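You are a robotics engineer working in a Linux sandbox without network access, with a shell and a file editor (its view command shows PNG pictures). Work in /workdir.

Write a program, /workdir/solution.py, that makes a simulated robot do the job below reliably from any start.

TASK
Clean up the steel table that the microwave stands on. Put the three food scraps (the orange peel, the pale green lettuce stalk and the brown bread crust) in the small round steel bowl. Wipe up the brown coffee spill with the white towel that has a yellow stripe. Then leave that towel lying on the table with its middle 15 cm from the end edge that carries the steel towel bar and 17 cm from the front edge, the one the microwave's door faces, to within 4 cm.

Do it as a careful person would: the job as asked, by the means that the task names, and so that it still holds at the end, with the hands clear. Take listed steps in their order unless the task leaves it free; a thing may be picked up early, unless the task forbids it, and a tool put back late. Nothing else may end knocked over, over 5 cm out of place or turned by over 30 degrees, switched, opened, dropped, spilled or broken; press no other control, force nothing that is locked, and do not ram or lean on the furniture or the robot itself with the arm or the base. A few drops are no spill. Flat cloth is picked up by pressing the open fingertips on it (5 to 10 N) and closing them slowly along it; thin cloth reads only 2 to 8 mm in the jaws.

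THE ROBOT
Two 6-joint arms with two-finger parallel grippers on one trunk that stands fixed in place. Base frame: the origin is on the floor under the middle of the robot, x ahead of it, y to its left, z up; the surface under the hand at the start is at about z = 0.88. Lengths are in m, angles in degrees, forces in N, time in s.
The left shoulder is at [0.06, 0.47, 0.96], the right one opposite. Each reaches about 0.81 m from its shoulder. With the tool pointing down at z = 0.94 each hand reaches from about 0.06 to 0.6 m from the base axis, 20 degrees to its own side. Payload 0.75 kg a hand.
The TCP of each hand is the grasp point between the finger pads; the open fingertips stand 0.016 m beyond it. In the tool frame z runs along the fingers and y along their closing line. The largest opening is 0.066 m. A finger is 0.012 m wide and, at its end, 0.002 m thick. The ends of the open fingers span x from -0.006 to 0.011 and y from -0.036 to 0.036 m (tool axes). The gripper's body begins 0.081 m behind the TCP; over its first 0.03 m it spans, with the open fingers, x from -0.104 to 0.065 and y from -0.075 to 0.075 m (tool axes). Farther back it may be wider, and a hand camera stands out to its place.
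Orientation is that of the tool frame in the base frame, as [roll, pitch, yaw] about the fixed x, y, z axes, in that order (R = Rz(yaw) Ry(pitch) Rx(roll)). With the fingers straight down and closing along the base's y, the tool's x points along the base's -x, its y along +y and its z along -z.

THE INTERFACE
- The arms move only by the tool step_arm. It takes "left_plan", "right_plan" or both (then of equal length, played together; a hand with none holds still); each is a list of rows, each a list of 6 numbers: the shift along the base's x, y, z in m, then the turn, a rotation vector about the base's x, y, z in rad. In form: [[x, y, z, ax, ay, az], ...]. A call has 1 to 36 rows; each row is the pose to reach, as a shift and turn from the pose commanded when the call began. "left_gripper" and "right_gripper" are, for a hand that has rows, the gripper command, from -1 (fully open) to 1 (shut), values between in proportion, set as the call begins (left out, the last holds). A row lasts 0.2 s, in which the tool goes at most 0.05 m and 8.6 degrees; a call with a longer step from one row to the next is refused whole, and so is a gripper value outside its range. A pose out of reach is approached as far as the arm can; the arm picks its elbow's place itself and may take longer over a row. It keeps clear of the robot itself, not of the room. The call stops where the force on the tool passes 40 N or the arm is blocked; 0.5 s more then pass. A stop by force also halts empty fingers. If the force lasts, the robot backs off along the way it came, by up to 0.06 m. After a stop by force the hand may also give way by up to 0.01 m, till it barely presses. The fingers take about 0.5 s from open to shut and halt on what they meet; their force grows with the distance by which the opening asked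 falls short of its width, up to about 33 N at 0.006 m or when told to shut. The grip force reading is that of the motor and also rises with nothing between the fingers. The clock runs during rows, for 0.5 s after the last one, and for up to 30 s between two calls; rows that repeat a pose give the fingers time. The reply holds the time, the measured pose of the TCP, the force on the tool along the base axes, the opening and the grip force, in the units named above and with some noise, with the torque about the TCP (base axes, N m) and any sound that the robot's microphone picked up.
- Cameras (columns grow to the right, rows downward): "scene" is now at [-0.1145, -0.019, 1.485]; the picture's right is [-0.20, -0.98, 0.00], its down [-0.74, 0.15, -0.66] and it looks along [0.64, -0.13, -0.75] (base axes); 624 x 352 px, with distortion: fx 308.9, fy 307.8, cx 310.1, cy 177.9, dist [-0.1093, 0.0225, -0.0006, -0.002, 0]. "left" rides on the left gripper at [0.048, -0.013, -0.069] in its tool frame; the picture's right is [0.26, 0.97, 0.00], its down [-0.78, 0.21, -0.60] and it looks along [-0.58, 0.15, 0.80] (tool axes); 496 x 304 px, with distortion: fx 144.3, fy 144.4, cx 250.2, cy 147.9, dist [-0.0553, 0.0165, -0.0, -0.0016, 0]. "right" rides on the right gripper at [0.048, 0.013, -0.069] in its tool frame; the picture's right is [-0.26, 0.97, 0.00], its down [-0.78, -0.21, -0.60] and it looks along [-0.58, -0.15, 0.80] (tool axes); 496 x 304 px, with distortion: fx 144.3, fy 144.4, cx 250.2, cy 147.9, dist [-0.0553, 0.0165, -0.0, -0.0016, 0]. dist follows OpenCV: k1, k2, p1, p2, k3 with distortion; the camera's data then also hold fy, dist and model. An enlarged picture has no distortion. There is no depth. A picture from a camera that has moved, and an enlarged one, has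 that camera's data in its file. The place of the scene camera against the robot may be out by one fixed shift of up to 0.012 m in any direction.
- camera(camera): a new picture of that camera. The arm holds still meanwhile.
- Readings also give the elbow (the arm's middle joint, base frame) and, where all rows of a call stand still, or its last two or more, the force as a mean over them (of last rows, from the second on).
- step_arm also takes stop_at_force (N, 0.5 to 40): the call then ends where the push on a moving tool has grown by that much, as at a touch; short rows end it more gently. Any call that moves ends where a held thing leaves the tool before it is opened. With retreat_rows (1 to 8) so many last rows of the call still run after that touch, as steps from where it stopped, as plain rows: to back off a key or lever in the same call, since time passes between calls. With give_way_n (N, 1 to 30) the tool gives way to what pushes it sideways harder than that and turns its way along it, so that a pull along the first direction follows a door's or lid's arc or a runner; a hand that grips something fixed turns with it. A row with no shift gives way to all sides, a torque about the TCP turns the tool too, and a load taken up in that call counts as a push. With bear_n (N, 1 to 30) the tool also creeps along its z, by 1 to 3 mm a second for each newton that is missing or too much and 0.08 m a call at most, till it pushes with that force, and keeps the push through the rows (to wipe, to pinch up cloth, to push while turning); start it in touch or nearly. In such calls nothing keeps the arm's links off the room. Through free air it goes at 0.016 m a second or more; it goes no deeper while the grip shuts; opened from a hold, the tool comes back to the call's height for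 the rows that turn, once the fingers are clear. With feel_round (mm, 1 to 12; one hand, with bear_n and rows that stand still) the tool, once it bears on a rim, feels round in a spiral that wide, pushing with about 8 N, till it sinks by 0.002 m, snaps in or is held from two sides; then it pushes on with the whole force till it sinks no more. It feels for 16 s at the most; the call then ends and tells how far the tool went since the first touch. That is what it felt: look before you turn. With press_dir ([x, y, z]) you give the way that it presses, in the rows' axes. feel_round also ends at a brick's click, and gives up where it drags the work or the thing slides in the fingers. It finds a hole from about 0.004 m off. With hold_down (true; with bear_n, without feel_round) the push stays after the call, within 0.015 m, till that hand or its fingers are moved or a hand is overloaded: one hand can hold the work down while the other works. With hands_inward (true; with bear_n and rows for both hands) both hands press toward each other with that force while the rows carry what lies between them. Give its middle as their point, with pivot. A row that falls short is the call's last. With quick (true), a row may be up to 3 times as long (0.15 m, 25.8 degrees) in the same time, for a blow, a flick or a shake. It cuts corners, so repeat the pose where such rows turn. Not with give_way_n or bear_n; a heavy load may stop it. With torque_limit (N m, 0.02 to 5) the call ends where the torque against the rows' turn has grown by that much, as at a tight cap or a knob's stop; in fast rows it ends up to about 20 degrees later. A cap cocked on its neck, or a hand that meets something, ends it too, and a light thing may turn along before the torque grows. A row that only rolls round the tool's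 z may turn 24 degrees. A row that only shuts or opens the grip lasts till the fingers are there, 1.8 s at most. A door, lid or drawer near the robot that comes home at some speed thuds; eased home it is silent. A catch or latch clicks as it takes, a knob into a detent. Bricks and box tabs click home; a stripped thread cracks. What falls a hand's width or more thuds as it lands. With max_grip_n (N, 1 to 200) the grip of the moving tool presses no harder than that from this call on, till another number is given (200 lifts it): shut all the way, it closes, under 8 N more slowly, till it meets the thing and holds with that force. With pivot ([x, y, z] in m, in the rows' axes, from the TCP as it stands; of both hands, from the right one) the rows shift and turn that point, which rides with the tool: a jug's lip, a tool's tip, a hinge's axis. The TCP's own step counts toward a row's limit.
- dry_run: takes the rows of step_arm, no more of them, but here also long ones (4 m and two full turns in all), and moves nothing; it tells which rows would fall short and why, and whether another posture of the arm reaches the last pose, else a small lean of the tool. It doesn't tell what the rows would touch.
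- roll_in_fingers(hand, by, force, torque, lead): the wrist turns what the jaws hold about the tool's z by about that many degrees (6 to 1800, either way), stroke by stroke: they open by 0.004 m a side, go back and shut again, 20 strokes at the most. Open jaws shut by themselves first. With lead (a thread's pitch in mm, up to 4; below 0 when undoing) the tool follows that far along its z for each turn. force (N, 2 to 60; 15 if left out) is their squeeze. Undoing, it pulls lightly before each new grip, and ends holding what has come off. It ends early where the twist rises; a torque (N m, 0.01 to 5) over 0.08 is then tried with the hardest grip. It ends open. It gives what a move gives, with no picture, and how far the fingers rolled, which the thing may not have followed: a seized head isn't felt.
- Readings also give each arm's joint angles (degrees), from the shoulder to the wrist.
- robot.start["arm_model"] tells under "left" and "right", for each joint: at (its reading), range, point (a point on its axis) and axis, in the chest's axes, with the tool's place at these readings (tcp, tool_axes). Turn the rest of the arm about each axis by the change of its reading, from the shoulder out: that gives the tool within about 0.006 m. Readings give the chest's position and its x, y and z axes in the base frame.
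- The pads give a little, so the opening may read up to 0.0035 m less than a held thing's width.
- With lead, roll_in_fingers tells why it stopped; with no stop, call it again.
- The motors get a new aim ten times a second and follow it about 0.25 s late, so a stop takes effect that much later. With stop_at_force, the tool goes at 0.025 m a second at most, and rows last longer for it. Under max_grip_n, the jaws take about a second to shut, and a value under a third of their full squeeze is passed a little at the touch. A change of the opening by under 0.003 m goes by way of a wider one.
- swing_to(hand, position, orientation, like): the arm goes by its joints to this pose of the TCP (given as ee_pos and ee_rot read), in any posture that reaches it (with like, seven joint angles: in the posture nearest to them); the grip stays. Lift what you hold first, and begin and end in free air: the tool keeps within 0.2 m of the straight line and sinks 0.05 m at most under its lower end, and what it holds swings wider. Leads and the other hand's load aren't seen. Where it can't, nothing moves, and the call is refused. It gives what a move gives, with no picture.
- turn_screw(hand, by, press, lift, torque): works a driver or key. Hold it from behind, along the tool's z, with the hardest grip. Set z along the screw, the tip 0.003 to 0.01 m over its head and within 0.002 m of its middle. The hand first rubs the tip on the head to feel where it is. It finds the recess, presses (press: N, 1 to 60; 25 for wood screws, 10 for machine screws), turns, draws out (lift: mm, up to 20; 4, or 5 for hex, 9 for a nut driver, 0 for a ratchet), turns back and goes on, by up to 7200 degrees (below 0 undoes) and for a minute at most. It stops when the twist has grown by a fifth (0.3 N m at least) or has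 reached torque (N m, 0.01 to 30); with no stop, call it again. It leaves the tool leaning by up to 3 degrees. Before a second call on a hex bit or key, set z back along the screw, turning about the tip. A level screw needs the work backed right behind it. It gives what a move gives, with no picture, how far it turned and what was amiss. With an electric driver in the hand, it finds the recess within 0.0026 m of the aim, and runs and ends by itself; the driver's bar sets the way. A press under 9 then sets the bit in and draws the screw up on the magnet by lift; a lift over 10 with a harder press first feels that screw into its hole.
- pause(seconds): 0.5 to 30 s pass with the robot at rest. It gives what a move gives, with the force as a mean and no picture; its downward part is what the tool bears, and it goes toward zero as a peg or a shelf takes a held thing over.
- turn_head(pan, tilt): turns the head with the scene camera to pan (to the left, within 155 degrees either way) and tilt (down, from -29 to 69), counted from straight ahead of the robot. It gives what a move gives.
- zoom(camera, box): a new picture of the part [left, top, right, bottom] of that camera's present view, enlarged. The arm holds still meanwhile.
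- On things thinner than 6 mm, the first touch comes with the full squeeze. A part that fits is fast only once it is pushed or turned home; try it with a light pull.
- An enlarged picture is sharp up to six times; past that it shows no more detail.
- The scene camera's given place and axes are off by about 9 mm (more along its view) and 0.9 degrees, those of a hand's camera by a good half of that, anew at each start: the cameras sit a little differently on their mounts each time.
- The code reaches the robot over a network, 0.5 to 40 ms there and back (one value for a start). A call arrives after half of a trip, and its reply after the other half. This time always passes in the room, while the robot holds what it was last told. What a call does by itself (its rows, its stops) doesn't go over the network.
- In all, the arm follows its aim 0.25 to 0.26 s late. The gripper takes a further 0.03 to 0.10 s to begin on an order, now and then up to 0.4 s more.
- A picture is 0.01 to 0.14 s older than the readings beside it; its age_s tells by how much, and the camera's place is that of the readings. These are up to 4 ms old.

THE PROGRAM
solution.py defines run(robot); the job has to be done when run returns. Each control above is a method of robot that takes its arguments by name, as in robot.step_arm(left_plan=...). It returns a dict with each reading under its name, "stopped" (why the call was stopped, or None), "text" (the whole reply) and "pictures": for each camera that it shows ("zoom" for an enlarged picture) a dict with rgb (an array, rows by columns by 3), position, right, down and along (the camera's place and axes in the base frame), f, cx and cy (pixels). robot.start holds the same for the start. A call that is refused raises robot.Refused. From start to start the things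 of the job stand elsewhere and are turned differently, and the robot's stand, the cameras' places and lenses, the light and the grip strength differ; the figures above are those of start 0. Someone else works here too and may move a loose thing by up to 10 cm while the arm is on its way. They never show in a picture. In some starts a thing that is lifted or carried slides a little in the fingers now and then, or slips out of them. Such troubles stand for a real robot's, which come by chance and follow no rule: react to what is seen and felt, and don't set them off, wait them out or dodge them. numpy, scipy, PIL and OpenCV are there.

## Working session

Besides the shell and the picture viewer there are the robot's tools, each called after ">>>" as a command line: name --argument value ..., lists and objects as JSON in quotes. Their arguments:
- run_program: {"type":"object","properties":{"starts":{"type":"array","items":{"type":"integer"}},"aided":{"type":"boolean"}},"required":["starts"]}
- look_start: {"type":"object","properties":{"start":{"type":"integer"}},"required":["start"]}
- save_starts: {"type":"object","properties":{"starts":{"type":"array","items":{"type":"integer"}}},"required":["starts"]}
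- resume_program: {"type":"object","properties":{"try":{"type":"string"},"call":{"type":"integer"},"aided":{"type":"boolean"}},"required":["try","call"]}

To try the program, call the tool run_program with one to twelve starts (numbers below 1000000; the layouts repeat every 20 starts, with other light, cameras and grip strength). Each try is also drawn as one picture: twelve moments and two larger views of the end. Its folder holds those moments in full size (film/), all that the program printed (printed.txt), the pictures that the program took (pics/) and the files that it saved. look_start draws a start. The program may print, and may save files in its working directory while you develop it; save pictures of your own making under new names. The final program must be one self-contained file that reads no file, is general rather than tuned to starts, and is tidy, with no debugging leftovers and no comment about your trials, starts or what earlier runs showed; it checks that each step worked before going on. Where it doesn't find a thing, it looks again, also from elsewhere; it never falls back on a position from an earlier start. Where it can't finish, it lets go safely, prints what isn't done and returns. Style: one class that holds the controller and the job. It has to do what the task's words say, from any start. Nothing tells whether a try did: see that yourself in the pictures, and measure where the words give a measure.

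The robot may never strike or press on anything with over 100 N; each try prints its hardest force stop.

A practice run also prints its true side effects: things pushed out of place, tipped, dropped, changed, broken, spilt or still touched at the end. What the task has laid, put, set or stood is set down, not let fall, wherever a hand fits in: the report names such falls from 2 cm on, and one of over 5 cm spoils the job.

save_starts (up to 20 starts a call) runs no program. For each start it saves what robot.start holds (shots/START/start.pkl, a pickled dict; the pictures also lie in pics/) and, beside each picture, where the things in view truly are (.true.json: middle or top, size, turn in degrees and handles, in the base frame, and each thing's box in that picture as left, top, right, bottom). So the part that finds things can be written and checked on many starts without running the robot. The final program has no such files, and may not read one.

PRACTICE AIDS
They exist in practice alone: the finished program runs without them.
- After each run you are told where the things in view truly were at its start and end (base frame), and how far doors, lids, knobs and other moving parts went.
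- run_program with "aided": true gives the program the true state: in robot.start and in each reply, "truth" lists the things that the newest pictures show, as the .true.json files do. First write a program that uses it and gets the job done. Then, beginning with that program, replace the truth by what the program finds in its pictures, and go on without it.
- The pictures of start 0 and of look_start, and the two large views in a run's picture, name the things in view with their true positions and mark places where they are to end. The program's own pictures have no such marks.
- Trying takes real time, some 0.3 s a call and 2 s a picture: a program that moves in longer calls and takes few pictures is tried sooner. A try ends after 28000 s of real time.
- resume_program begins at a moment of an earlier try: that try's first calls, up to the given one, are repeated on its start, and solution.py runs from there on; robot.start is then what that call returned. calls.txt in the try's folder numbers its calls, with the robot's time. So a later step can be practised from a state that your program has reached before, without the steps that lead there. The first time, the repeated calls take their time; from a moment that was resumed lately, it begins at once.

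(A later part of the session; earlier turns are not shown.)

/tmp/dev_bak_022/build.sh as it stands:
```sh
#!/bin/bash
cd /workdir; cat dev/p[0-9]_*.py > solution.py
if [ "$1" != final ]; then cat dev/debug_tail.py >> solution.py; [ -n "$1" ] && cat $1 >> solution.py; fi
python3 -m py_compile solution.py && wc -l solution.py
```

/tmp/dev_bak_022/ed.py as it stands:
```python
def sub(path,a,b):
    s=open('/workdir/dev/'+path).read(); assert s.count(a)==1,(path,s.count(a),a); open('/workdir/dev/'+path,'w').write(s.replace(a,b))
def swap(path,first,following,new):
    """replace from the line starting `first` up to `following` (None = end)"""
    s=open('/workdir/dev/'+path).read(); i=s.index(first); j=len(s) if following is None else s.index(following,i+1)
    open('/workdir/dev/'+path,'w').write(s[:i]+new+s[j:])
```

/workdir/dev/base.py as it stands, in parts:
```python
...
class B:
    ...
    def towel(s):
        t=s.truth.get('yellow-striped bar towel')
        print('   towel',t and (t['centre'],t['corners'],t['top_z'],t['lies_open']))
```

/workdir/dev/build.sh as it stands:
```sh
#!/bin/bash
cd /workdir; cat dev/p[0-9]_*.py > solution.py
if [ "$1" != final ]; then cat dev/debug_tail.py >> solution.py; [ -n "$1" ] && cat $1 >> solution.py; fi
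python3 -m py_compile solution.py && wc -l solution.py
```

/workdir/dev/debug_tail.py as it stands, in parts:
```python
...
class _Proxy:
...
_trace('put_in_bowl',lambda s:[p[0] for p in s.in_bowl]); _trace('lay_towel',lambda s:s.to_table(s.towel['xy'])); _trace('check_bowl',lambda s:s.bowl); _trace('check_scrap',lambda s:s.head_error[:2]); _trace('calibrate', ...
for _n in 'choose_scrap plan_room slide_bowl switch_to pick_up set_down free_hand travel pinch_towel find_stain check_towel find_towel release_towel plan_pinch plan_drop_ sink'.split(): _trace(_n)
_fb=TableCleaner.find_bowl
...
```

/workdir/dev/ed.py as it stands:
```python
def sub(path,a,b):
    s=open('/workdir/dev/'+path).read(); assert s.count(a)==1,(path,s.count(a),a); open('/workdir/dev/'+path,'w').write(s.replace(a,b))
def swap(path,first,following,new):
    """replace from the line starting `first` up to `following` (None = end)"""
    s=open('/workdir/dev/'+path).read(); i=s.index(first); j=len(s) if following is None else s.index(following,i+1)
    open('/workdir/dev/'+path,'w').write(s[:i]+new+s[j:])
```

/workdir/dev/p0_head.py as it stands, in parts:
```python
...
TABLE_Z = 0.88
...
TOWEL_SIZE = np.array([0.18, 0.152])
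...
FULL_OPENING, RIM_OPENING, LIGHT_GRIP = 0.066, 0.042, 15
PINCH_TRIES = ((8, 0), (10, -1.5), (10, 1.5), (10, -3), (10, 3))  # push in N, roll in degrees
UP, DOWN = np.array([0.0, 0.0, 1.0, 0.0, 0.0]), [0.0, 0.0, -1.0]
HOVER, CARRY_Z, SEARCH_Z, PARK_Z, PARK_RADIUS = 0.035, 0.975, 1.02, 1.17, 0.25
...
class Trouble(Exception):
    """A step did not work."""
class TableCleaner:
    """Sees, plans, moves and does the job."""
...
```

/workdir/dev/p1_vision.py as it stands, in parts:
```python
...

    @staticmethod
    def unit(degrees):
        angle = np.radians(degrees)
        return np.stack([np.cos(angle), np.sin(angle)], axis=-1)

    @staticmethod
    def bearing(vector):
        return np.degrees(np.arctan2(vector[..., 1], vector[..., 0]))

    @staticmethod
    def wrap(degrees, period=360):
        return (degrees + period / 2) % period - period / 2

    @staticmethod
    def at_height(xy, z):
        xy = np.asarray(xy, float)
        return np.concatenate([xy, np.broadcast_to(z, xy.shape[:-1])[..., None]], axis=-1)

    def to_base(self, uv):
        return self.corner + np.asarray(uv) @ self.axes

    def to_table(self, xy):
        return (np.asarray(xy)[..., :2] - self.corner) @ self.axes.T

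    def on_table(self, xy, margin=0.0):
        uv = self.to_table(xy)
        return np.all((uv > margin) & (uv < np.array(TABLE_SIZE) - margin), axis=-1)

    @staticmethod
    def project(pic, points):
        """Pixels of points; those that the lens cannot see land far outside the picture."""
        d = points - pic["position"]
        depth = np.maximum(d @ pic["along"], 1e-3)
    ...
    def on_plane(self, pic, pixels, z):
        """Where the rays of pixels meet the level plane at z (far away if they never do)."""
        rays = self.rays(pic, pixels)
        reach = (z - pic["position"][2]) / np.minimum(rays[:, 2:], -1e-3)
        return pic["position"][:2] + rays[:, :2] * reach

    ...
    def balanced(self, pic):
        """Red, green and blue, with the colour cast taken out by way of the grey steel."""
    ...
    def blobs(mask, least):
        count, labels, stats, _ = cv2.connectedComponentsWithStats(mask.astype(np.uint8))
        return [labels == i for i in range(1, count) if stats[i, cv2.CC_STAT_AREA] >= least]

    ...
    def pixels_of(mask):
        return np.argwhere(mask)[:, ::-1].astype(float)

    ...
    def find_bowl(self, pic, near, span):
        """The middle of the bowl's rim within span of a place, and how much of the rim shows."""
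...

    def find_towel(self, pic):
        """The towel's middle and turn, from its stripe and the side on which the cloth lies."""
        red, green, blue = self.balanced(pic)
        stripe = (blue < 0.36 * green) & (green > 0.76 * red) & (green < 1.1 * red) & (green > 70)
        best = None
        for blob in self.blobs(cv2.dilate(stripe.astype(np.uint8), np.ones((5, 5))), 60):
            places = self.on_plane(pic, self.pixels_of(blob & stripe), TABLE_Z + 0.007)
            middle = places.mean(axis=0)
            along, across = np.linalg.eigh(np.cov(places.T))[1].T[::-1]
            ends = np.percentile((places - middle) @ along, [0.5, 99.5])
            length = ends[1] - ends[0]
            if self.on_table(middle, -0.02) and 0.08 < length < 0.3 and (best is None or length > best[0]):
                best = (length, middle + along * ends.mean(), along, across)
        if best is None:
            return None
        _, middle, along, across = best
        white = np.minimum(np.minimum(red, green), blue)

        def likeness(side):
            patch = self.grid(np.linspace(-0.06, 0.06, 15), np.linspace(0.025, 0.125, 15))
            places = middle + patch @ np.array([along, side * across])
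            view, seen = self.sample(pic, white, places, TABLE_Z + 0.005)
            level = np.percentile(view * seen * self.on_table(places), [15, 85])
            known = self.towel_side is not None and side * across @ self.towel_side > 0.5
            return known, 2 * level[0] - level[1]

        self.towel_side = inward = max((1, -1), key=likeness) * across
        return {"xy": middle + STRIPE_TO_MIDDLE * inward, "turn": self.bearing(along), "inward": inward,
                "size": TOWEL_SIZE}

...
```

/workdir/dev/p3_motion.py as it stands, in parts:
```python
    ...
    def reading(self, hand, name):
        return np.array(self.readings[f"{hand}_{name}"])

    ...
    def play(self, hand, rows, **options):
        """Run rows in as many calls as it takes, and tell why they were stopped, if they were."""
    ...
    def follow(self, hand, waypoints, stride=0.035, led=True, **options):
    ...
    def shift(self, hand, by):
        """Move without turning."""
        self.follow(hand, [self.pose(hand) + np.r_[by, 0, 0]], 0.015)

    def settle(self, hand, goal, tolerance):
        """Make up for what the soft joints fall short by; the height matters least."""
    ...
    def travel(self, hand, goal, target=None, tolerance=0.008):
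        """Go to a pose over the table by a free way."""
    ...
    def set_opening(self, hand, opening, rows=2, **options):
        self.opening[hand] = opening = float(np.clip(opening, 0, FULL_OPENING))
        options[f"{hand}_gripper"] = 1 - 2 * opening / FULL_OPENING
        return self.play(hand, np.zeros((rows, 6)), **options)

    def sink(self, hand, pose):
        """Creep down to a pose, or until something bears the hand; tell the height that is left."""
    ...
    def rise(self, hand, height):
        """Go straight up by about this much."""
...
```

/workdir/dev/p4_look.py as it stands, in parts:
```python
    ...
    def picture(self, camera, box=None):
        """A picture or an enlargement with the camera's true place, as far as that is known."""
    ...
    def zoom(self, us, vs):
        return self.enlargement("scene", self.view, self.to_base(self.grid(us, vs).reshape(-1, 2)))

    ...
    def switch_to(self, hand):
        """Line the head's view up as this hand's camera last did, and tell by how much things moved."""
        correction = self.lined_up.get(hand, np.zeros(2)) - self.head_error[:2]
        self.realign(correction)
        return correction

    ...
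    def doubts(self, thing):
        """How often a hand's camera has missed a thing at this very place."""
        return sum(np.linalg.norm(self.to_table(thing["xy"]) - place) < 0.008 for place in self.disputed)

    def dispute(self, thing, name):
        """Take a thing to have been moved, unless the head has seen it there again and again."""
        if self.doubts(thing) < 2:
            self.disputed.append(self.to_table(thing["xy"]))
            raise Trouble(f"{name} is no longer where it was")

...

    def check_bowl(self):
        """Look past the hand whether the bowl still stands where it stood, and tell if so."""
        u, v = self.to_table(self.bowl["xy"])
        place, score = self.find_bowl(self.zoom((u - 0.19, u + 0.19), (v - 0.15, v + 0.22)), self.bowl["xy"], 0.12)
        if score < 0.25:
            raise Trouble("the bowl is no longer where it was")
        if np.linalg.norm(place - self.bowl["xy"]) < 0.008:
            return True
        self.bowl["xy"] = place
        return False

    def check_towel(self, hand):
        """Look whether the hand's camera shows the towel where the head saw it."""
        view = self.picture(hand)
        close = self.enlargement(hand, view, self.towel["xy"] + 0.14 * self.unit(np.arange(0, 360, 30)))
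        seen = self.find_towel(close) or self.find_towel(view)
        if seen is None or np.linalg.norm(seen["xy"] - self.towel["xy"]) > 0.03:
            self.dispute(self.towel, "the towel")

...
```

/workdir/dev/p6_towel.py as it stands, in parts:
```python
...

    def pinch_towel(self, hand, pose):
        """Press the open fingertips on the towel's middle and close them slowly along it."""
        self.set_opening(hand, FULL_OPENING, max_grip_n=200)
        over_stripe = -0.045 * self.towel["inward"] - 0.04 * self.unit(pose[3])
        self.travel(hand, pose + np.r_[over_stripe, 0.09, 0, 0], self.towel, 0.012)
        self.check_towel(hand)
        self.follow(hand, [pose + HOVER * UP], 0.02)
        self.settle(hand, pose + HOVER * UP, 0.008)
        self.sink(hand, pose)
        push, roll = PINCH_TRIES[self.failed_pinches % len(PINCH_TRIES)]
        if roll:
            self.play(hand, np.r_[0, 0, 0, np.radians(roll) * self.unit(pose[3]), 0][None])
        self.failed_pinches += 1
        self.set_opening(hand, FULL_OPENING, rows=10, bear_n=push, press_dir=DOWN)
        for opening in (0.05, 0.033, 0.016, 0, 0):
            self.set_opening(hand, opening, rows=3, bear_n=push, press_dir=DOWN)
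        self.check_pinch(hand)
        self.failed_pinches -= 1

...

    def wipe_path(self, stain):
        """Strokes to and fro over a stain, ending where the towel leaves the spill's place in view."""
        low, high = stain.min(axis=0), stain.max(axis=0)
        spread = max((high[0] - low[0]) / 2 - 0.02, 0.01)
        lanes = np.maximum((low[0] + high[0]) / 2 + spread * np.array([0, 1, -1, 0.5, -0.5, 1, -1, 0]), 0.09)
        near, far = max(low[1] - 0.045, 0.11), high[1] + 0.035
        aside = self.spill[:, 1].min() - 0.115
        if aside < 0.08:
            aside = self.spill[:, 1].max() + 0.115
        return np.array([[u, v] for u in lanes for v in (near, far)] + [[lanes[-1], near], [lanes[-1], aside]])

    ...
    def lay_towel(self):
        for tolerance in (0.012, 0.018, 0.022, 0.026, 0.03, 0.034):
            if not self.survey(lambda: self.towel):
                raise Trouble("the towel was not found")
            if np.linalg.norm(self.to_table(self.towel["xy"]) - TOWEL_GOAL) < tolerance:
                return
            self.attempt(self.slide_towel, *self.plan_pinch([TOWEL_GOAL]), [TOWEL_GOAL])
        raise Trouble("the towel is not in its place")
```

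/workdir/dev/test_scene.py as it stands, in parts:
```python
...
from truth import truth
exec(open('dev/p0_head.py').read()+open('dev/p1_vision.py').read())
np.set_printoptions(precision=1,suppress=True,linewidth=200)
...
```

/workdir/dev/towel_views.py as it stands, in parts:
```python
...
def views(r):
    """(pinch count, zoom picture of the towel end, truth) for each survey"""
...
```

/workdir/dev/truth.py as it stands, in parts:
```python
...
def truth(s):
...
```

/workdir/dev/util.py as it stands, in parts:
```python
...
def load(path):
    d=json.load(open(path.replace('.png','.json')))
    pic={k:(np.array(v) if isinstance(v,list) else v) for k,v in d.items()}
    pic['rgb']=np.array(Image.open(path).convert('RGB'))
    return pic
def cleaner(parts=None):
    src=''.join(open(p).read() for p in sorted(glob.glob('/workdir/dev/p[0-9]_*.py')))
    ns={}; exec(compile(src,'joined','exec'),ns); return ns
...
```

View /tmp/v.png

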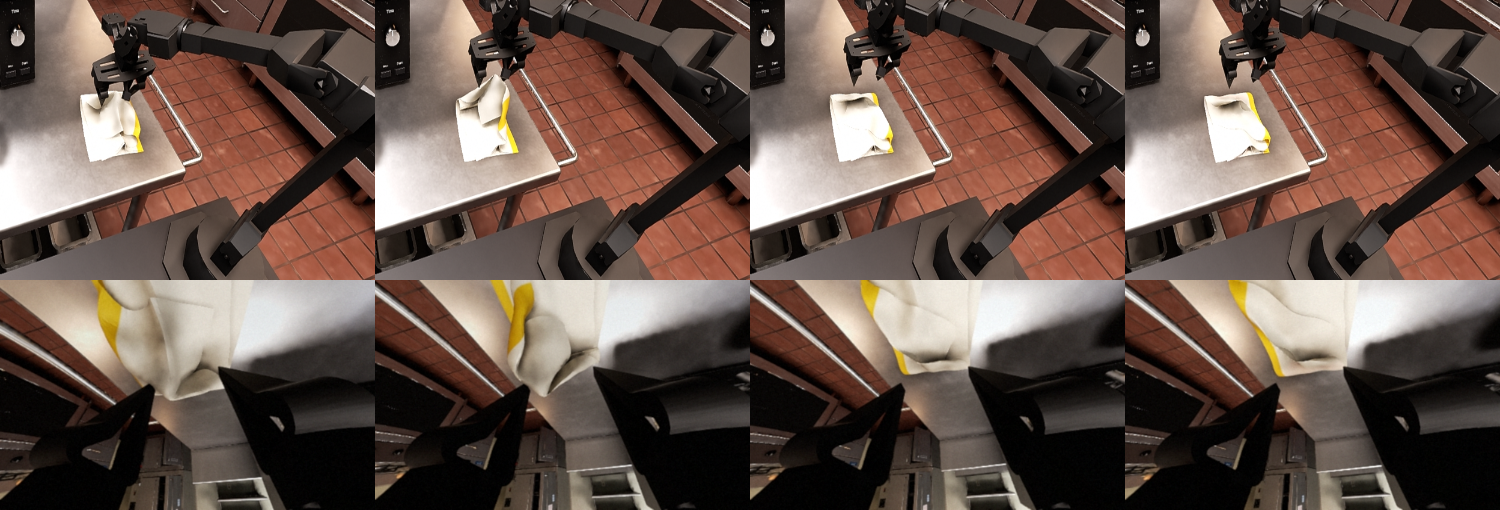

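```bash
cd /workdir; cp -r dev /tmp/dev_bak_025; python3 - <<'E'
import sys; sys.path.insert(0,'dev')
from ed import *
swap('p1_vision.py','    def find_towel(self, pic):','        white = np.minimum(','''    @staticmethod
    def strip_through(places):
        """The length and middle of a strip of places, and the directions along and across it."""
        along, across = np.linalg.eigh(np.cov(places.T))[1].T[::-1]
        middle = places.mean(axis=0)
        ends = np.percentile((places - middle) @ along, [0.5, 99.5])
        return ends[1] - ends[0], middle + along * ends.mean(), along, across

    def find_stripe(self, pic):
        """The longest yellow strip on the table, with the pieces that ripples have cut off from it."""
        red, green, blue = self.balanced(pic)
        yellow = (blue < 0.36 * green) & (green > 0.76 * red) & (green < 1.1 * red) & (green > 70)
        pieces = [self.on_plane(pic, self.pixels_of(blob & yellow), TABLE_Z + 0.007)
                  for blob in self.blobs(cv2.dilate(yellow.astype(np.uint8), np.ones((5, 5))), 60)]
        strips = [(self.strip_through(piece), piece) for piece in pieces if self.on_table(piece.mean(axis=0), -0.02)]
        strips = [(strip, piece) for strip, piece in strips if strip[0] < 0.3]
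        if not strips:
            return None
        length, middle, along, across = max((strip for strip, _ in strips), key=lambda strip: strip[0])
        reach = [max(TOWEL_SIZE[0] + 0.02 - length / 2, length / 2), 0.035]
        stripe = self.strip_through(np.vstack([
            piece for _, piece in strips
            if np.all(np.percentile(abs((piece - middle) @ np.array([along, across]).T), 80, axis=0) < reach)]))
        return stripe if length > 0.065 and stripe[0] > 0.08 else None

    def find_towel(self, pic):
        """The towel's middle and turn, from its stripe and the side on which the cloth lies."""
        stripe = self.find_stripe(pic)
        if stripe is None:
            return None
        _, middle, along, across = stripe
''')
sub('p1_vision.py','        white = np.minimum(np.minimum(red, green), blue)\n','        white = np.min(self.balanced(pic), axis=0)\n')
swap('p4_look.py','    def check_bowl(self):','    def check_towel(','''    def check_bowl(self):
        """Look past the hand whether the bowl still stands where it stood; tell if it has not even been nudged."""
        u, v = self.to_table(self.bowl["xy"])
        pic = self.zoom((u - 0.13, u + 0.13), (v - 0.11, v + 0.18))
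        place, score = self.find_bowl(pic, self.bowl["xy"], 0.022)
        if score < 0.27:
            self.dispute(self.bowl, "the bowl")
        elif np.linalg.norm(place - self.bowl["xy"]) > 0.008:
            self.bowl["xy"] = place
            return False
        return True

''')
swap('p6_towel.py','    def pinch_towel(self, hand, pose):','    def wipe_path(','''    def touch_towel(self, hand, pose):
        """Look at the towel from above, then set the open fingertips on its middle."""
        self.set_opening(hand, FULL_OPENING, max_grip_n=200)
        over_stripe = -0.045 * self.towel["inward"] - 0.04 * self.unit(pose[3])
        self.travel(hand, pose + np.r_[over_stripe, 0.09, 0, 0], self.towel, 0.012)
        self.check_towel(hand)
        self.follow(hand, [pose + HOVER * UP], 0.02)
        self.settle(hand, pose + HOVER * UP, 0.008)
        self.sink(hand, pose)

    def pinch_towel(self, hand):
        """Press the fingertips on the towel and close them slowly along it."""
        push, roll = PINCH_TRIES[self.failed_pinches % len(PINCH_TRIES)]
        if roll:
            self.play(hand, np.r_[0, 0, 0, np.radians(roll) * self.unit(self.pose(hand)[3]), 0][None])
        self.failed_pinches += 1
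        self.set_opening(hand, FULL_OPENING, rows=10, bear_n=push, press_dir=DOWN)
        for opening in (0.05, 0.033, 0.016, 0, 0):
            self.set_opening(hand, opening, rows=3, bear_n=push, press_dir=DOWN)
        self.check_pinch(hand)
        self.failed_pinches -= 1

    def check_pinch(self, hand):
        if not 0.0015 < self.reading(hand, "grip_width") < 0.025:
            raise Trouble("the towel is not between the fingers")

    def towel_stays(self, hand):
        """Raise the hand a little, and tell whether a camera shows that the towel does not come along."""
        u, v = self.to_table(self.pose(hand))

        def stripes():
            pics = self.zoom((u - 0.16, u + 0.16), (v - 0.15, v + 0.25)), self.picture(hand)
            return [self.find_stripe(pic) for pic in pics]

        before = stripes()
        self.rise(hand, 0.05)
        return any(low and high and np.linalg.norm(low[1] - high[1]) < 0.008 for low, high in zip(before, stripes()))

    def release_towel(self, hand):
        """Open the fingers where they rest, which spreads the fold out again, and shake off what clings to them."""
        self.set_opening(hand, FULL_OPENING, rows=5)
        self.rise(hand, TABLE_Z + 0.08 - self.pose(hand)[2])
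        for _ in range(3):
            if self.towel_stays(hand):
                return
            self.shift(hand, [0, 0, TABLE_Z + 0.09 - self.pose(hand)[2]])
            self.set_opening(hand, 0, rows=3)
            self.set_opening(hand, FULL_OPENING, rows=3)

    def slide_towel(self, hand, pose, path):
        """Pinch the towel, slide its middle along a path of (u, v) under light pressure, and let go."""
        pose = pose + np.r_[self.switch_to(hand), 0, 0, 0]
        square = pose[3] - self.wrap(self.towel["turn"] - self.bearing(self.axes[1]), 90)
        self.touch_towel(hand, pose)
        try:
            self.pinch_towel(hand)
            offset = self.pose(hand)[:2] - self.towel["xy"]
            for places in np.array_split(self.to_base(path) + offset, max(len(path) // 2, 1)):
                height = self.pose(hand)[2]
                self.follow(hand, [np.r_[xy, height, square, pose[4]] for xy in places], 0.016, led=False,
                            bear_n=5, press_dir=DOWN)
                self.check_pinch(hand)
        finally:
            self.release_towel(hand)

''')
sub('p6_towel.py','(0.012, 0.018, 0.022, 0.026, 0.03, 0.034)','(0.012, 0.022, 0.025, 0.028, 0.031, 0.034)')
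sub('p4_look.py','''"""How often a hand's camera has missed a thing at this very place."""''','''"""How often a thing has been missed at this very place."""''')
sub('debug_tail.py','check_towel find_towel release_towel','check_towel find_towel find_stripe towel_stays release_towel')
E
cat > dev/t12.py <<'E'
import sys,re; sys.path.insert(0,'dev')
from util import *
from towel_views import views
from truth import truth
ns=cleaner(); C=ns['TableCleaner']
for r in sorted(sum((glob.glob(f'runs/{a}_start*') for a in sys.argv[1:]),[])):
    T=truth(int(r.split('start')[1])); c=C.__new__(C); c.corner=T['corner']; c.axes=np.array([T['u'],T['v']]); c.towel_side=None
    row=[]; e0=None
    for k,(p,t) in views(r).items():
        f=c.find_towel(load(p))
        if f is None: row.append('none'); continue
        e=(f['xy']-t)@c.axes.T
        if e0 is None: e0=e
        else: row.append(str(((e-e0)*1e3).round().astype(int).tolist()))
    if row: print(r[5:],*row,end='; ')
E
python3 dev/t12.py 017 020 021 023
```

```text
017_start100 [8, -5] [3, -8] [6, -10]; 017_start104 [1, -2] [3, 4]; 017_start118 [0, -7] [2, -10]; 020_start100 [5, 0] [6, 5]; 020_start104 [6, 0] [7, -3]; 020_start111 [-1, 0] [2, -4] [2, -6]; 020_start118 [2, -1] [4, -1]; 021_start120 [1, 0] [4, -7]; 021_start125 [2, 0] [1, -3]; 021_start128 [-1, 2] [-2, 0]; 021_start130 [1, 2] [2, 4]; 021_start131 [3, -2] [3, 1]; 021_start135 [1, -1] [3, -5]; 021_start137 [2, 0] [1, -2]; 021_start138 [2, -1] [0, 0]; 023_start1 [4, 1] none; 023_start12 [4, -2] [2, -2]; 023_start138 [1, -2] [-4, 4] [-2, -2]; 023_start158 [1, 0] [1, 2]; 023_start178 [1, 1] [1, 6]; 023_start3 [1, 1] [1, -2]; 023_start6 [2, -2] [1, -3]; 023_start7 [3, -1] [4, -1]; 
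```

```bash
cd /workdir; python3 - <<'E'
import sys; sys.path.insert(0,'dev')
from ed import *
sub('p6_towel.py','''        self.rise(hand, TABLE_Z + 0.08 - self.pose(hand)[2])
        for _ in range(3):
            if self.towel_stays(hand):
                return
            self.shift(hand, [0, 0, TABLE_Z + 0.09 - self.pose(hand)[2]])
            self.set_opening(hand, 0, rows=3)
            self.set_opening(hand, FULL_OPENING, rows=3)
''','''        self.rise(hand, TABLE_Z + 0.08 - self.pose(hand)[2])
        for _ in range(3):
            self.set_opening(hand, 0, rows=3)
            self.set_opening(hand, FULL_OPENING, rows=3)
            if self.towel_stays(hand):
                return
            self.shift(hand, [0, 0, TABLE_Z + 0.09 - self.pose(hand)[2]])
''')
E
grep -E "^locate_table|^level_head" runs/023_start1/log.txt; grep -E "^calibrate" runs/023_start1/log.txt | sed -n '1,14p' | tail -1 | cut -c1-300; grep ^check_scrap runs/023_start1/log.txt | tail -1
cat > dev/x_snag.py <<'E'

def run(robot):
    import pickle
    p=_Proxy(robot); st=dict(pickle.load(open('/workdir/shots/1/start.pkl','rb'))); st.update(robot.start); p.start=st
    c=TableCleaner(p)
    c.corner=np.array([0.2278,-0.51]); c.axes=np.array([[0,1.],[1,0]]); c.view=c.picture('scene')
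    print('stays',c.towel_stays('right'))
    c.shift('right',[0,0,0.97-c.pose('right')[2]])
    c.set_opening('right',0,rows=3); c.set_opening('right',FULL_OPENING,rows=3)
    print('stays',c.towel_stays('right'))
E
dev/build.sh dev/x_snag.py
```

```text
level_head [] -> None [0.27, -0.18, 0.0]
locate_table [] -> None [[0.2072, -0.513], [1.0, -0.0087], [0.3661, 0.3418]]
calibrate ['right', 'pic', [0.2961, -0.4379, 0.9911, -2.7063, 14.7746]] -> None {'left': [-0.2, 1.3, -1.9, 3.3], 'right': [-0.0, 0.6, 1.0, -2.2]}
check_scrap ['right', {'xy': [0.271, -0.2344], 'turn': 59.231, 'size': [0.0509, 0.0357], 'whole': True}] -> None [0.0195, 0.011]
1532 solution.py
```

>>> resume_program --try "023_start1" --call 219 --aided true

```text
start 1: the program ran to its end; ended at 369 s after 14 calls; force stops 0; side effects: none; picture: runs/026_start1/film.png
truly, at the start (base frame, m): orange peel middle [0.31, -0.163, 0.887], turned -118.0 degrees; soup bowl middle [0.454, 0.02, 0.906], turned -65.0 degrees; lettuce stalk middle [0.316, -0.281, 0.888], turned -100.0 degrees; bread crust middle [0.47, -0.127, 0.889], turned -97.0 degrees; yellow-striped bar towel middle [0.348, -0.397, 0.884], its own corners [[0.26, -0.323, 0.881], [0.259, -0.33, 0.883], [0.265, -0.33, 0.884], [0.271, -0.326, 0.885]], 26% lying open; oil bottle lid middle [0.43, 0.53, 1.083], turned -90.0 degrees; hot sauce bottle lid middle [0.5, 0.43, 1.083], turned -90.0 degrees; oil bottle middle [0.43, 0.53, 0.984], turned -90.0 degrees; hot sauce bottle middle [0.5, 0.43, 0.984], turned -90.0 degrees; dip cup middle [0.37, 0.7, 0.898], turned -90.0 degrees; microwave time dial middle [0.563, -0.138, 1.037], turned to 0.0 degrees (shut 0.0, open 330.0); dip cup middle [0.37, 0.8,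 0.898], turned -90.0 degrees
truly, at the end (base frame, m): orange peel middle [0.448, -0.003, 0.912], turned -129.0 degrees; soup bowl middle [0.448, 0.009, 0.906], turned -73.0 degrees; lettuce stalk middle [0.428, 0.023, 0.9], turned -128.0 degrees; bread crust middle [0.456, 0.004, 0.896], turned -38.0 degrees; yellow-striped bar towel middle [0.395, -0.364, 0.889], its own corners [[0.313, -0.272, 0.881], [0.306, -0.302, 0.882], [0.31, -0.293, 0.882], [0.406, -0.327, 0.885]], 27% lying open; microwave table top [0.618, -0.09, 0.88], turned -90.0 degrees; microwave time dial middle [0.563, -0.138, 1.037], turned to 0.0 degrees (shut 0.0, open 330.0); microwave start button middle [0.572, -0.16, 0.929], slid to -0.0 (shut 0.0, open 0.002); microwave stop button middle [0.572, -0.116, 0.929], slid to -0.0 (shut 0.0, open 0.002); oil bottle lid middle [0.43, 0.53, 1.083], turned -90.0 degrees; dip cup middle [0.37, 0.7, 0.898], turned -90.0 degrees; oil bottle middle [0.43, 0.53, 0.984], turned -90.0 degrees; dip cup middle [0.37, 0.9, 0.898], turned -90.0 degrees
truly, parts that move: microwave time dial turns from 0 (shut) to 330 (open) degrees: 0 at the start, 0 to 0 on the way, 0 at the end; microwave start button slides from 0 (shut) to 2 (open) mm: -0 at the start, -0 to -0 on the way, -0 at the end; microwave stop button slides from 0 (shut) to 2 (open) mm: -0 at the start, -0 to -0 on the way, -0 at the end
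stays False
stays True
```

```bash
cd /workdir; dev/build.sh
```

```text
1522 solution.py
```

>>> run_program --starts '[213,214,216,219,202,209,210,215]' --aided true

```text
start 213: the program ran to its end; ended at 493 s after 259 calls; force stops 0; side effects: none; picture: runs/027_start213/film.png
truly, at the start (base frame, m): orange peel middle [0.331, -0.182, 0.887], turned 97.0 degrees; soup bowl middle [0.463, 0.097, 0.906], turned -38.0 degrees; lettuce stalk middle [0.463, -0.119, 0.888], turned -30.0 degrees; bread crust middle [0.434, -0.04, 0.889], turned -55.0 degrees; yellow-striped bar towel middle [0.398, -0.347, 0.884], its own corners [[0.31, -0.273, 0.881], [0.309, -0.28, 0.883], [0.315, -0.28, 0.884], [0.321, -0.276, 0.885]], 26% lying open; oil bottle lid middle [0.48, 0.58, 1.083], turned -90.0 degrees; hot sauce bottle lid middle [0.55, 0.48, 1.083], turned -90.0 degrees; oil bottle middle [0.48, 0.58, 0.984], turned -90.0 degrees; hot sauce bottle middle [0.55, 0.48, 0.984], turned -90.0 degrees; dip cup middle [0.42, 0.75, 0.898], turned -90.0 degrees; microwave time dial middle [0.613, -0.088, 1.037], turned to 0.0 degrees (shut 0.0, open 330.0)
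truly, at the end (base frame, m): orange peel middle [0.447, 0.126, 0.91], turned 138.0 degrees; soup bowl middle [0.467, 0.107, 0.906], turned -42.0 degrees; lettuce stalk middle [0.487, 0.13, 0.907], turned -41.0 degrees; bread crust middle [0.479, 0.097, 0.899], turned -41.0 degrees; yellow-striped bar towel middle [0.441, -0.315, 0.885], its own corners [[0.349, -0.253, 0.881], [0.348, -0.258, 0.882], [0.356, -0.255, 0.885], [0.366, -0.252, 0.886]], 27% lying open; oil bottle lid middle [0.48, 0.58, 1.083], turned -90.0 degrees; dip cup middle [0.42, 0.75, 0.898], turned -90.0 degrees; oil bottle middle [0.48, 0.58, 0.984], turned -90.0 degrees; dip cup middle [0.42, 0.85, 0.898], turned -90.0 degrees
truly, parts that move: microwave time dial turns from 0 (shut) to 330 (open) degrees: 0 at the start, 0 to 0 on the way, 0 at the end; microwave stop button slides from 0 (shut) to 2 (open) mm: -0 at the start, -0 to -0 on the way, -0 at the end; microwave door turns from 0 (shut) to 100 (open) degrees: 0 at the start, 0 to 0 on the way, 0 at the end; microwave start button slides from 0 (shut) to 2 (open) mm: -0 at the start, -0 to -0 on the way, -0 at the end; microwave turntable turns from 0 (shut) to 90 (open) degrees: 0 at the start, 0 to 0 on the way, 0 at the end
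Looking again, because a scrap is no longer where it was.
Looking again, because a scrap is no longer where it was.
Looking again, because the fingers closed on nothing.
Looking again, because a scrap is no longer where it was.
Looking again, because a scrap is no longer where it was.
Done: putting the scraps in the bowl.
Done: leaving the bowl in its place.
Done: wiping up the spill.
Done: laying the towel in its place.
real 1077 sim 492.8 calls 259

start 214: the program ran to its end; ended at 402 s after 251 calls; force stops 0; side effects: none; picture: runs/027_start214/film.png
truly, at the start (base frame, m): orange peel middle [0.305, -0.16, 0.887], turned -102.0 degrees; soup bowl middle [0.33, 0.182, 0.906], turned -15.0 degrees; lettuce stalk middle [0.401, -0.151, 0.888], turned 160.0 degrees; bread crust middle [0.462, 0.084, 0.889], turned -137.0 degrees; yellow-striped bar towel middle [0.348, -0.297, 0.884], its own corners [[0.26, -0.223, 0.881], [0.259, -0.23, 0.883], [0.265, -0.23, 0.884], [0.27, -0.226, 0.885]], 26% lying open; microwave time dial middle [0.563, -0.039, 1.037], turned to 0.0 degrees (shut 0.0, open 330.0); microwave stop button middle [0.572, -0.017, 0.929], slid to -0.0 (shut 0.0, open 0.002); microwave start button middle [0.572, -0.061, 0.929], slid to -0.0 (shut 0.0, open 0.002); microwave door middle [0.588, 0.206, 1.031], turned to 0.0 degrees (shut 0.0, open 100.0)
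truly, at the end (base frame, m): orange peel middle [0.318, 0.197, 0.9], turned -47.0 degrees; soup bowl middle [0.331, 0.18, 0.906], turned -15.0 degrees; lettuce stalk middle [0.318, 0.156, 0.922], turned 108.0 degrees; bread crust middle [0.346, 0.17, 0.906], turned 139.0 degrees; yellow-striped bar towel middle [0.399, -0.246, 0.886], its own corners [[0.325, -0.156, 0.881], [0.317, -0.18, 0.883], [0.323, -0.177, 0.884], [0.33, -0.173, 0.885]], 26% lying open; oil bottle lid middle [0.43, 0.63, 1.083], turned -90.0 degrees; oil bottle middle [0.43, 0.63, 0.984], turned -90.0 degrees; dip cup middle [0.37, 0.8, 0.898], turned -90.0 degrees; hot sauce bottle lid middle [0.5, 0.53, 1.083], turned -90.0 degrees; dip cup middle [0.37, 0.9, 0.898], turned -90.0 degrees; hot sauce bottle middle [0.5, 0.53, 0.984], turned -90.0 degrees
truly, parts that move: microwave time dial turns from 0 (shut) to 330 (open) degrees: 0 at the start, 0 to 0 on the way, 0 at the end; microwave stop button slides from 0 (shut) to 2 (open) mm: -0 at the start, -0 to -0 on the way, -0 at the end; microwave start button slides from 0 (shut) to 2 (open) mm: -0 at the start, -0 to -0 on the way, -0 at the end; microwave door turns from 0 (shut) to 100 (open) degrees: 0 at the start, 0 to 0 on the way, 0 at the end; microwave turntable turns from 0 (shut) to 90 (open) degrees: 0 at the start, 0 to 0 on the way, 0 at the end
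Looking again, because the fingers closed on nothing.
Done: putting the scraps in the bowl.
Done: leaving the bowl in its place.
Done: wiping up the spill.
Done: laying the towel in its place.
real 917 sim 401.9 calls 251

start 216: the program ran to its end; ended at 351 s after 215 calls; force stops 0; side effects: none; picture: runs/027_start216/film.png
truly, at the start (base frame, m): orange peel middle [0.407, -0.118, 0.887], turned -179.0 degrees; soup bowl middle [0.308, 0.057, 0.906], turned -102.0 degrees; lettuce stalk middle [0.378, -0.236, 0.888], turned -109.0 degrees; bread crust middle [0.473, 0.064, 0.889], turned -37.0 degrees; yellow-striped bar towel middle [0.348, -0.397, 0.884], its own corners [[0.26, -0.323, 0.881], [0.259, -0.33, 0.883], [0.265, -0.33, 0.884], [0.271, -0.326, 0.885]], 26% lying open; oil bottle lid middle [0.43, 0.53, 1.083], turned -90.0 degrees; hot sauce bottle lid middle [0.5, 0.43, 1.083], turned -90.0 degrees; oil bottle middle [0.43, 0.53, 0.984], turned -90.0 degrees; hot sauce bottle middle [0.5, 0.43, 0.984], turned -90.0 degrees; dip cup middle [0.37, 0.7, 0.898], turned -90.0 degrees; microwave time dial middle [0.563, -0.138, 1.037], turned to 0.0 degrees (shut 0.0, open 330.0); dip cup middle [0.37, 0.8, 0.898], turned -90.0 degrees; microwave start button middle [0.572, -0.16, 0.929], slid to -0.0 (shut 0.0, open 0.002); microwave door middle [0.588, 0.106, 1.031], turned to 0.0 degrees (shut 0.0, open 100.0); microwave stop button middle [0.572, -0.116, 0.929], slid to -0.0 (shut 0.0, open 0.002)
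truly, at the end (base frame, m): orange peel middle [0.305, 0.085, 0.911], turned -100.0 degrees; soup bowl middle [0.308, 0.058, 0.906], turned -103.0 degrees; lettuce stalk middle [0.296, 0.041, 0.918], turned -131.0 degrees; bread crust middle [0.314, 0.052, 0.896], turned -61.0 degrees; yellow-striped bar towel middle [0.398, -0.358, 0.886], its own corners [[0.321, -0.265, 0.881], [0.314, -0.291, 0.882], [0.321, -0.288, 0.883], [0.334, -0.294, 0.886]], 27% lying open; oil bottle lid middle [0.43, 0.53, 1.083], turned -90.0 degrees; oil bottle middle [0.43, 0.53, 0.984], turned -90.0 degrees
truly, parts that move: microwave time dial turns from 0 (shut) to 330 (open) degrees: 0 at the start, 0 to 0 on the way, 0 at the end; microwave start button slides from 0 (shut) to 2 (open) mm: -0 at the start, -0 to -0 on the way, -0 at the end; microwave door turns from 0 (shut) to 100 (open) degrees: 0 at the start, 0 to 0 on the way, 0 at the end; microwave stop button slides from 0 (shut) to 2 (open) mm: -0 at the start, -0 to -0 on the way, -0 at the end; microwave turntable turns from 0 (shut) to 90 (open) degrees: 0 at the start, 0 to 0 on the way, 0 at the end
Looking again, because a scrap is no longer where it was.
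Done: putting the scraps in the bowl.
Done: leaving the bowl in its place.
Done: wiping up the spill.
Done: laying the towel in its place.
real 821 sim 351.1 calls 215

start 219: the program ran to its end; ended at 531 s after 327 calls; force stops 0; side effects: none; picture: runs/027_start219/film.png
truly, at the start (base frame, m): orange peel middle [0.291, 0.062, 0.887], turned 15.0 degrees; soup bowl middle [0.38, 0.226, 0.906], turned 11.0 degrees; lettuce stalk middle [0.359, 0.015, 0.888], turned 95.0 degrees; bread crust middle [0.427, 0.073, 0.889], turned -164.0 degrees; yellow-striped bar towel middle [0.348, -0.297, 0.884], its own corners [[0.26, -0.223, 0.881], [0.259, -0.23, 0.883], [0.265, -0.23, 0.884], [0.27, -0.226, 0.885]], 26% lying open; microwave table top [0.618, 0.01, 0.88], turned -90.0 degrees; microwave time dial middle [0.563, -0.039, 1.037], turned to 0.0 degrees (shut 0.0, open 330.0); microwave door middle [0.588, 0.206, 1.031], turned to 0.0 degrees (shut 0.0, open 100.0); microwave stop button middle [0.572, -0.017, 0.929], slid to -0.0 (shut 0.0, open 0.002); microwave start button middle [0.572, -0.061, 0.929], slid to -0.0 (shut 0.0, open 0.002)
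truly, at the end (base frame, m): orange peel middle [0.414, 0.228, 0.917], turned -6.0 degrees; soup bowl middle [0.386, 0.22, 0.906], turned 13.0 degrees; lettuce stalk middle [0.4, 0.203, 0.902], turned 145.0 degrees; bread crust middle [0.362, 0.229, 0.91], turned -125.0 degrees; yellow-striped bar towel middle [0.396, -0.25, 0.886], its own corners [[0.324, -0.156, 0.881], [0.314, -0.185, 0.881], [0.32, -0.183, 0.884], [0.323, -0.183, 0.886]], 26% lying open; oil bottle lid middle [0.43, 0.63, 1.083], turned -90.0 degrees; oil bottle middle [0.43, 0.63, 0.984], turned -90.0 degrees; dip cup middle [0.37, 0.8, 0.898], turned -90.0 degrees; hot sauce bottle lid middle [0.5, 0.53, 1.083], turned -90.0 degrees; hot sauce bottle middle [0.5, 0.53, 0.984], turned -90.0 degrees
truly, parts that move: microwave time dial turns from 0 (shut) to 330 (open) degrees: 0 at the start, 0 to 0 on the way, 0 at the end; microwave door turns from 0 (shut) to 100 (open) degrees: 0 at the start, 0 to 0 on the way, 0 at the end; microwave stop button slides from 0 (shut) to 2 (open) mm: -0 at the start, -0 to -0 on the way, -0 at the end; microwave start button slides from 0 (shut) to 2 (open) mm: -0 at the start, -0 to -0 on the way, -0 at the end; microwave turntable turns from 0 (shut) to 90 (open) degrees: 0 at the start, 0 to 0 on the way, 0 at the end
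Looking again, because the bowl is no longer where it was.
Looking again, because the bowl is no longer where it was.
Looking again, because the fingers closed on nothing.
Done: putting the scraps in the bowl.
Done: leaving the bowl in its place.
Done: wiping up the spill.
Done: laying the towel in its place.
real 1007 sim 531.0 calls 327

start 202: the program ran to its end; ended at 368 s after 229 calls; force stops 0; side effects: none; picture: runs/027_start202/film.png
truly, at the start (base frame, m): orange peel middle [0.319, -0.229, 0.887], turned 33.0 degrees; soup bowl middle [0.287, 0.044, 0.906], turned 95.0 degrees; lettuce stalk middle [0.451, -0.113, 0.888], turned 46.0 degrees; bread crust middle [0.454, -0.224, 0.889], turned -178.0 degrees; yellow-striped bar towel middle [0.348, -0.397, 0.884], its own corners [[0.26, -0.323, 0.881], [0.259, -0.33, 0.883], [0.265, -0.33, 0.884], [0.27, -0.326, 0.885]], 26% lying open; oil bottle lid middle [0.43, 0.53, 1.083], turned -90.0 degrees; hot sauce bottle lid middle [0.5, 0.43, 1.083], turned -90.0 degrees; oil bottle middle [0.43, 0.53, 0.984], turned -90.0 degrees; hot sauce bottle middle [0.5, 0.43, 0.984], turned -90.0 degrees; dip cup middle [0.37, 0.7, 0.898], turned -90.0 degrees; microwave time dial middle [0.563, -0.139, 1.037], turned to 0.0 degrees (shut 0.0, open 330.0); microwave start button middle [0.572, -0.161, 0.929], slid to -0.0 (shut 0.0, open 0.002); dip cup middle [0.37, 0.8, 0.898], turned -90.0 degrees; microwave stop button middle [0.572, -0.117, 0.929], slid to -0.0 (shut 0.0, open 0.002)
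truly, at the end (base frame, m): orange peel middle [0.308, 0.038, 0.908], turned 61.0 degrees; soup bowl middle [0.284, 0.045, 0.906], turned 93.0 degrees; lettuce stalk middle [0.276, 0.031, 0.91], turned 67.0 degrees; bread crust middle [0.292, 0.067, 0.901], turned -113.0 degrees; yellow-striped bar towel middle [0.396, -0.351, 0.884], its own corners [[0.319, -0.263, 0.881], [0.317, -0.273, 0.882], [0.322, -0.274, 0.884], [0.325, -0.274, 0.886]], 27% lying open; oil bottle lid middle [0.43, 0.53, 1.083], turned -90.0 degrees; dip cup middle [0.37, 0.7, 0.898], turned -90.0 degrees; oil bottle middle [0.43, 0.53, 0.984], turned -90.0 degrees; dip cup middle [0.37, 0.9, 0.898], turned -90.0 degrees
truly, parts that move: microwave time dial turns from 0 (shut) to 330 (open) degrees: 0 at the start, 0 to 0 on the way, 0 at the end; microwave start button slides from 0 (shut) to 2 (open) mm: -0 at the start, -0 to -0 on the way, -0 at the end; microwave stop button slides from 0 (shut) to 2 (open) mm: -0 at the start, -0 to -0 on the way, -0 at the end; microwave door turns from 0 (shut) to 100 (open) degrees: 0 at the start, 0 to 0 on the way, 0 at the end; microwave turntable turns from 0 (shut) to 90 (open) degrees: 0 at the start, 0 to 0 on the way, 0 at the end
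Looking again, because a scrap is no longer where it was.
Done: putting the scraps in the bowl.
Done: leaving the bowl in its place.
Done: wiping up the spill.
Done: laying the towel in its place.
real 810 sim 367.6 calls 229

start 209: the program ran to its end; ended at 345 s after 219 calls; force stops 0; side effects: none; picture: runs/027_start209/film.png
truly, at the start (base frame, m): orange peel middle [0.301, -0.254, 0.887], turned -169.0 degrees; soup bowl middle [0.406, 0.006, 0.906], turned -128.0 degrees; lettuce stalk middle [0.405, -0.268, 0.888], turned -18.0 degrees; bread crust middle [0.487, -0.193, 0.889], turned -104.0 degrees; yellow-striped bar towel middle [0.348, -0.397, 0.884], its own corners [[0.26, -0.323, 0.881], [0.259, -0.33, 0.883], [0.265, -0.33, 0.884], [0.271, -0.326, 0.885]], 26% lying open; microwave table top [0.618, -0.09, 0.88], turned -90.0 degrees; oil bottle lid middle [0.43, 0.53, 1.083], turned -90.0 degrees; hot sauce bottle lid middle [0.5, 0.43, 1.083], turned -90.0 degrees; oil bottle middle [0.43, 0.53, 0.984], turned -90.0 degrees; hot sauce bottle middle [0.5, 0.43, 0.984], turned -90.0 degrees; dip cup middle [0.37, 0.7, 0.898], turned -90.0 degrees; microwave time dial middle [0.563, -0.138, 1.037], turned to 0.0 degrees (shut 0.0, open 330.0); microwave start button middle [0.572, -0.16, 0.929], slid to -0.0 (shut 0.0, open 0.002); dip cup middle [0.37, 0.8, 0.898], turned -90.0 degrees; microwave stop button middle [0.572, -0.116, 0.929], slid to -0.0 (shut 0.0, open 0.002)
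truly, at the end (base frame, m): orange peel middle [0.421, 0.016, 0.9], turned -130.0 degrees; soup bowl middle [0.405, 0.0, 0.906], turned -129.0 degrees; lettuce stalk middle [0.387, 0.02, 0.905], turned 48.0 degrees; bread crust middle [0.394, -0.022, 0.902], turned -39.0 degrees; yellow-striped bar towel middle [0.397, -0.357, 0.885], its own corners [[0.315, -0.274, 0.881], [0.313, -0.287, 0.883], [0.319, -0.285, 0.884], [0.323, -0.283, 0.885]], 27% lying open; oil bottle lid middle [0.43, 0.53, 1.083], turned -90.0 degrees; dip cup middle [0.37, 0.7, 0.898], turned -90.0 degrees; dip cup middle [0.37, 0.8, 0.898], turned -90.0 degrees; oil bottle middle [0.43, 0.53, 0.984], turned -90.0 degrees; dip cup middle [0.37, 0.9, 0.898], turned -90.0 degrees
truly, parts that move: microwave time dial turns from 0 (shut) to 330 (open) degrees: 0 at the start, 0 to 0 on the way, 0 at the end; microwave start button slides from 0 (shut) to 2 (open) mm: -0 at the start, -0 to -0 on the way, -0 at the end; microwave stop button slides from 0 (shut) to 2 (open) mm: -0 at the start, -0 to -0 on the way, -0 at the end; microwave door turns from 0 (shut) to 100 (open) degrees: 0 at the start, 0 to 0 on the way, 0 at the end; microwave turntable turns from 0 (shut) to 90 (open) degrees: 0 at the start, 0 to 0 on the way, 0 at the end
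Done: putting the scraps in the bowl.
Done: leaving the bowl in its place.
Done: wiping up the spill.
Done: laying the towel in its place.
real 822 sim 345.1 calls 219

start 210: the program ran to its end; ended at 406 s after 243 calls; force stops 0; side effects: none; picture: runs/027_start210/film.png
truly, at the start (base frame, m): orange peel middle [0.456, -0.047, 0.887], turned 62.0 degrees; soup bowl middle [0.68, 0.178, 0.906], turned 100.0 degrees; lettuce stalk middle [0.409, -0.011, 0.888], turned 33.0 degrees; bread crust middle [0.665, -0.175, 0.889], turned -60.0 degrees; yellow-striped bar towel middle [0.39, -0.173, 0.884], its own corners [[0.38, -0.058, 0.881], [0.374, -0.063, 0.883], [0.379, -0.067, 0.884], [0.385, -0.068, 0.885]], 26% lying open
truly, at the end (base frame, m): orange peel middle [0.674, 0.178, 0.894], turned 68.0 degrees; soup bowl middle [0.666, 0.182, 0.906], turned 107.0 degrees; lettuce stalk middle [0.647, 0.184, 0.908], turned -9.0 degrees; bread crust middle [0.656, 0.154, 0.912], turned 71.0 degrees; yellow-striped bar towel middle [0.446, -0.183, 0.884], its own corners [[0.436, -0.072, 0.881], [0.43, -0.076, 0.882], [0.434, -0.078, 0.884], [0.437, -0.077, 0.884]], 27% lying open; microwave table top [0.798, -0.147, 0.88], turned -135.0 degrees
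truly, parts that move: microwave time dial turns from 0 (shut) to 330 (open) degrees: 0 at the start, 0 to 0 on the way, 0 at the end; microwave start button slides from 0 (shut) to 2 (open) mm: -0 at the start, -0 to -0 on the way, -0 at the end; microwave stop button slides from 0 (shut) to 2 (open) mm: -0 at the start, -0 to -0 on the way, -0 at the end; microwave door turns from 0 (shut) to 100 (open) degrees: 0 at the start, 0 to 0 on the way, 0 at the end
Looking again, because a scrap is no longer where it was.
Done: putting the scraps in the bowl.
Done: leaving the bowl in its place.
Done: wiping up the spill.
Done: laying the towel in its place.
real 898 sim 406.0 calls 243

start 215: the program ran to its end; ended at 322 s after 205 calls; force stops 0; side effects: none; picture: runs/027_start215/film.png
truly, at the start (base frame, m): orange peel middle [0.461, -0.085, 0.887], turned -104.0 degrees; soup bowl middle [0.6, 0.012, 0.906], turned -61.0 degrees; lettuce stalk middle [0.616, -0.17, 0.888], turned -140.0 degrees; bread crust middle [0.667, -0.339, 0.889], turned -122.0 degrees; yellow-striped bar towel middle [0.39, -0.244, 0.884], its own corners [[0.38, -0.129, 0.881], [0.374, -0.133, 0.883], [0.379, -0.138, 0.884], [0.385, -0.139, 0.885]], 26% lying open; microwave time dial middle [0.724, -0.213, 1.037], turned to 0.0 degrees (shut 0.0, open 330.0); microwave start button middle [0.715, -0.235, 0.929], slid to -0.0 (shut 0.0, open 0.002)
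truly, at the end (base frame, m): orange peel middle [0.623, 0.009, 0.907], turned -115.0 degrees; soup bowl middle [0.597, 0.006, 0.906], turned -55.0 degrees; lettuce stalk middle [0.592, 0.011, 0.895], turned -134.0 degrees; bread crust middle [0.571, -0.009, 0.912], turned -138.0 degrees; yellow-striped bar towel middle [0.445, -0.245, 0.885], its own corners [[0.433, -0.128, 0.881], [0.427, -0.132, 0.882], [0.448, -0.151, 0.884], [0.457, -0.155, 0.886]], 28% lying open
truly, parts that move: microwave time dial turns from 0 (shut) to 330 (open) degrees: 0 at the start, 0 to 0 on the way, 0 at the end; microwave start button slides from 0 (shut) to 2 (open) mm: -0 at the start, -0 to -0 on the way, -0 at the end; microwave stop button slides from 0 (shut) to 2 (open) mm: -0 at the start, -0 to -0 on the way, -0 at the end; microwave door turns from 0 (shut) to 100 (open) degrees: 0 at the start, 0 to 0 on the way, 0 at the end; microwave turntable turns from 0 (shut) to 90 (open) degrees: 0 at the start, 0 to 0 on the way, 0 at the end
Done: putting the scraps in the bowl.
Done: leaving the bowl in its place.
Done: wiping up the spill.
Done: laying the towel in its place.
real 747 sim 321.6 calls 205
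```

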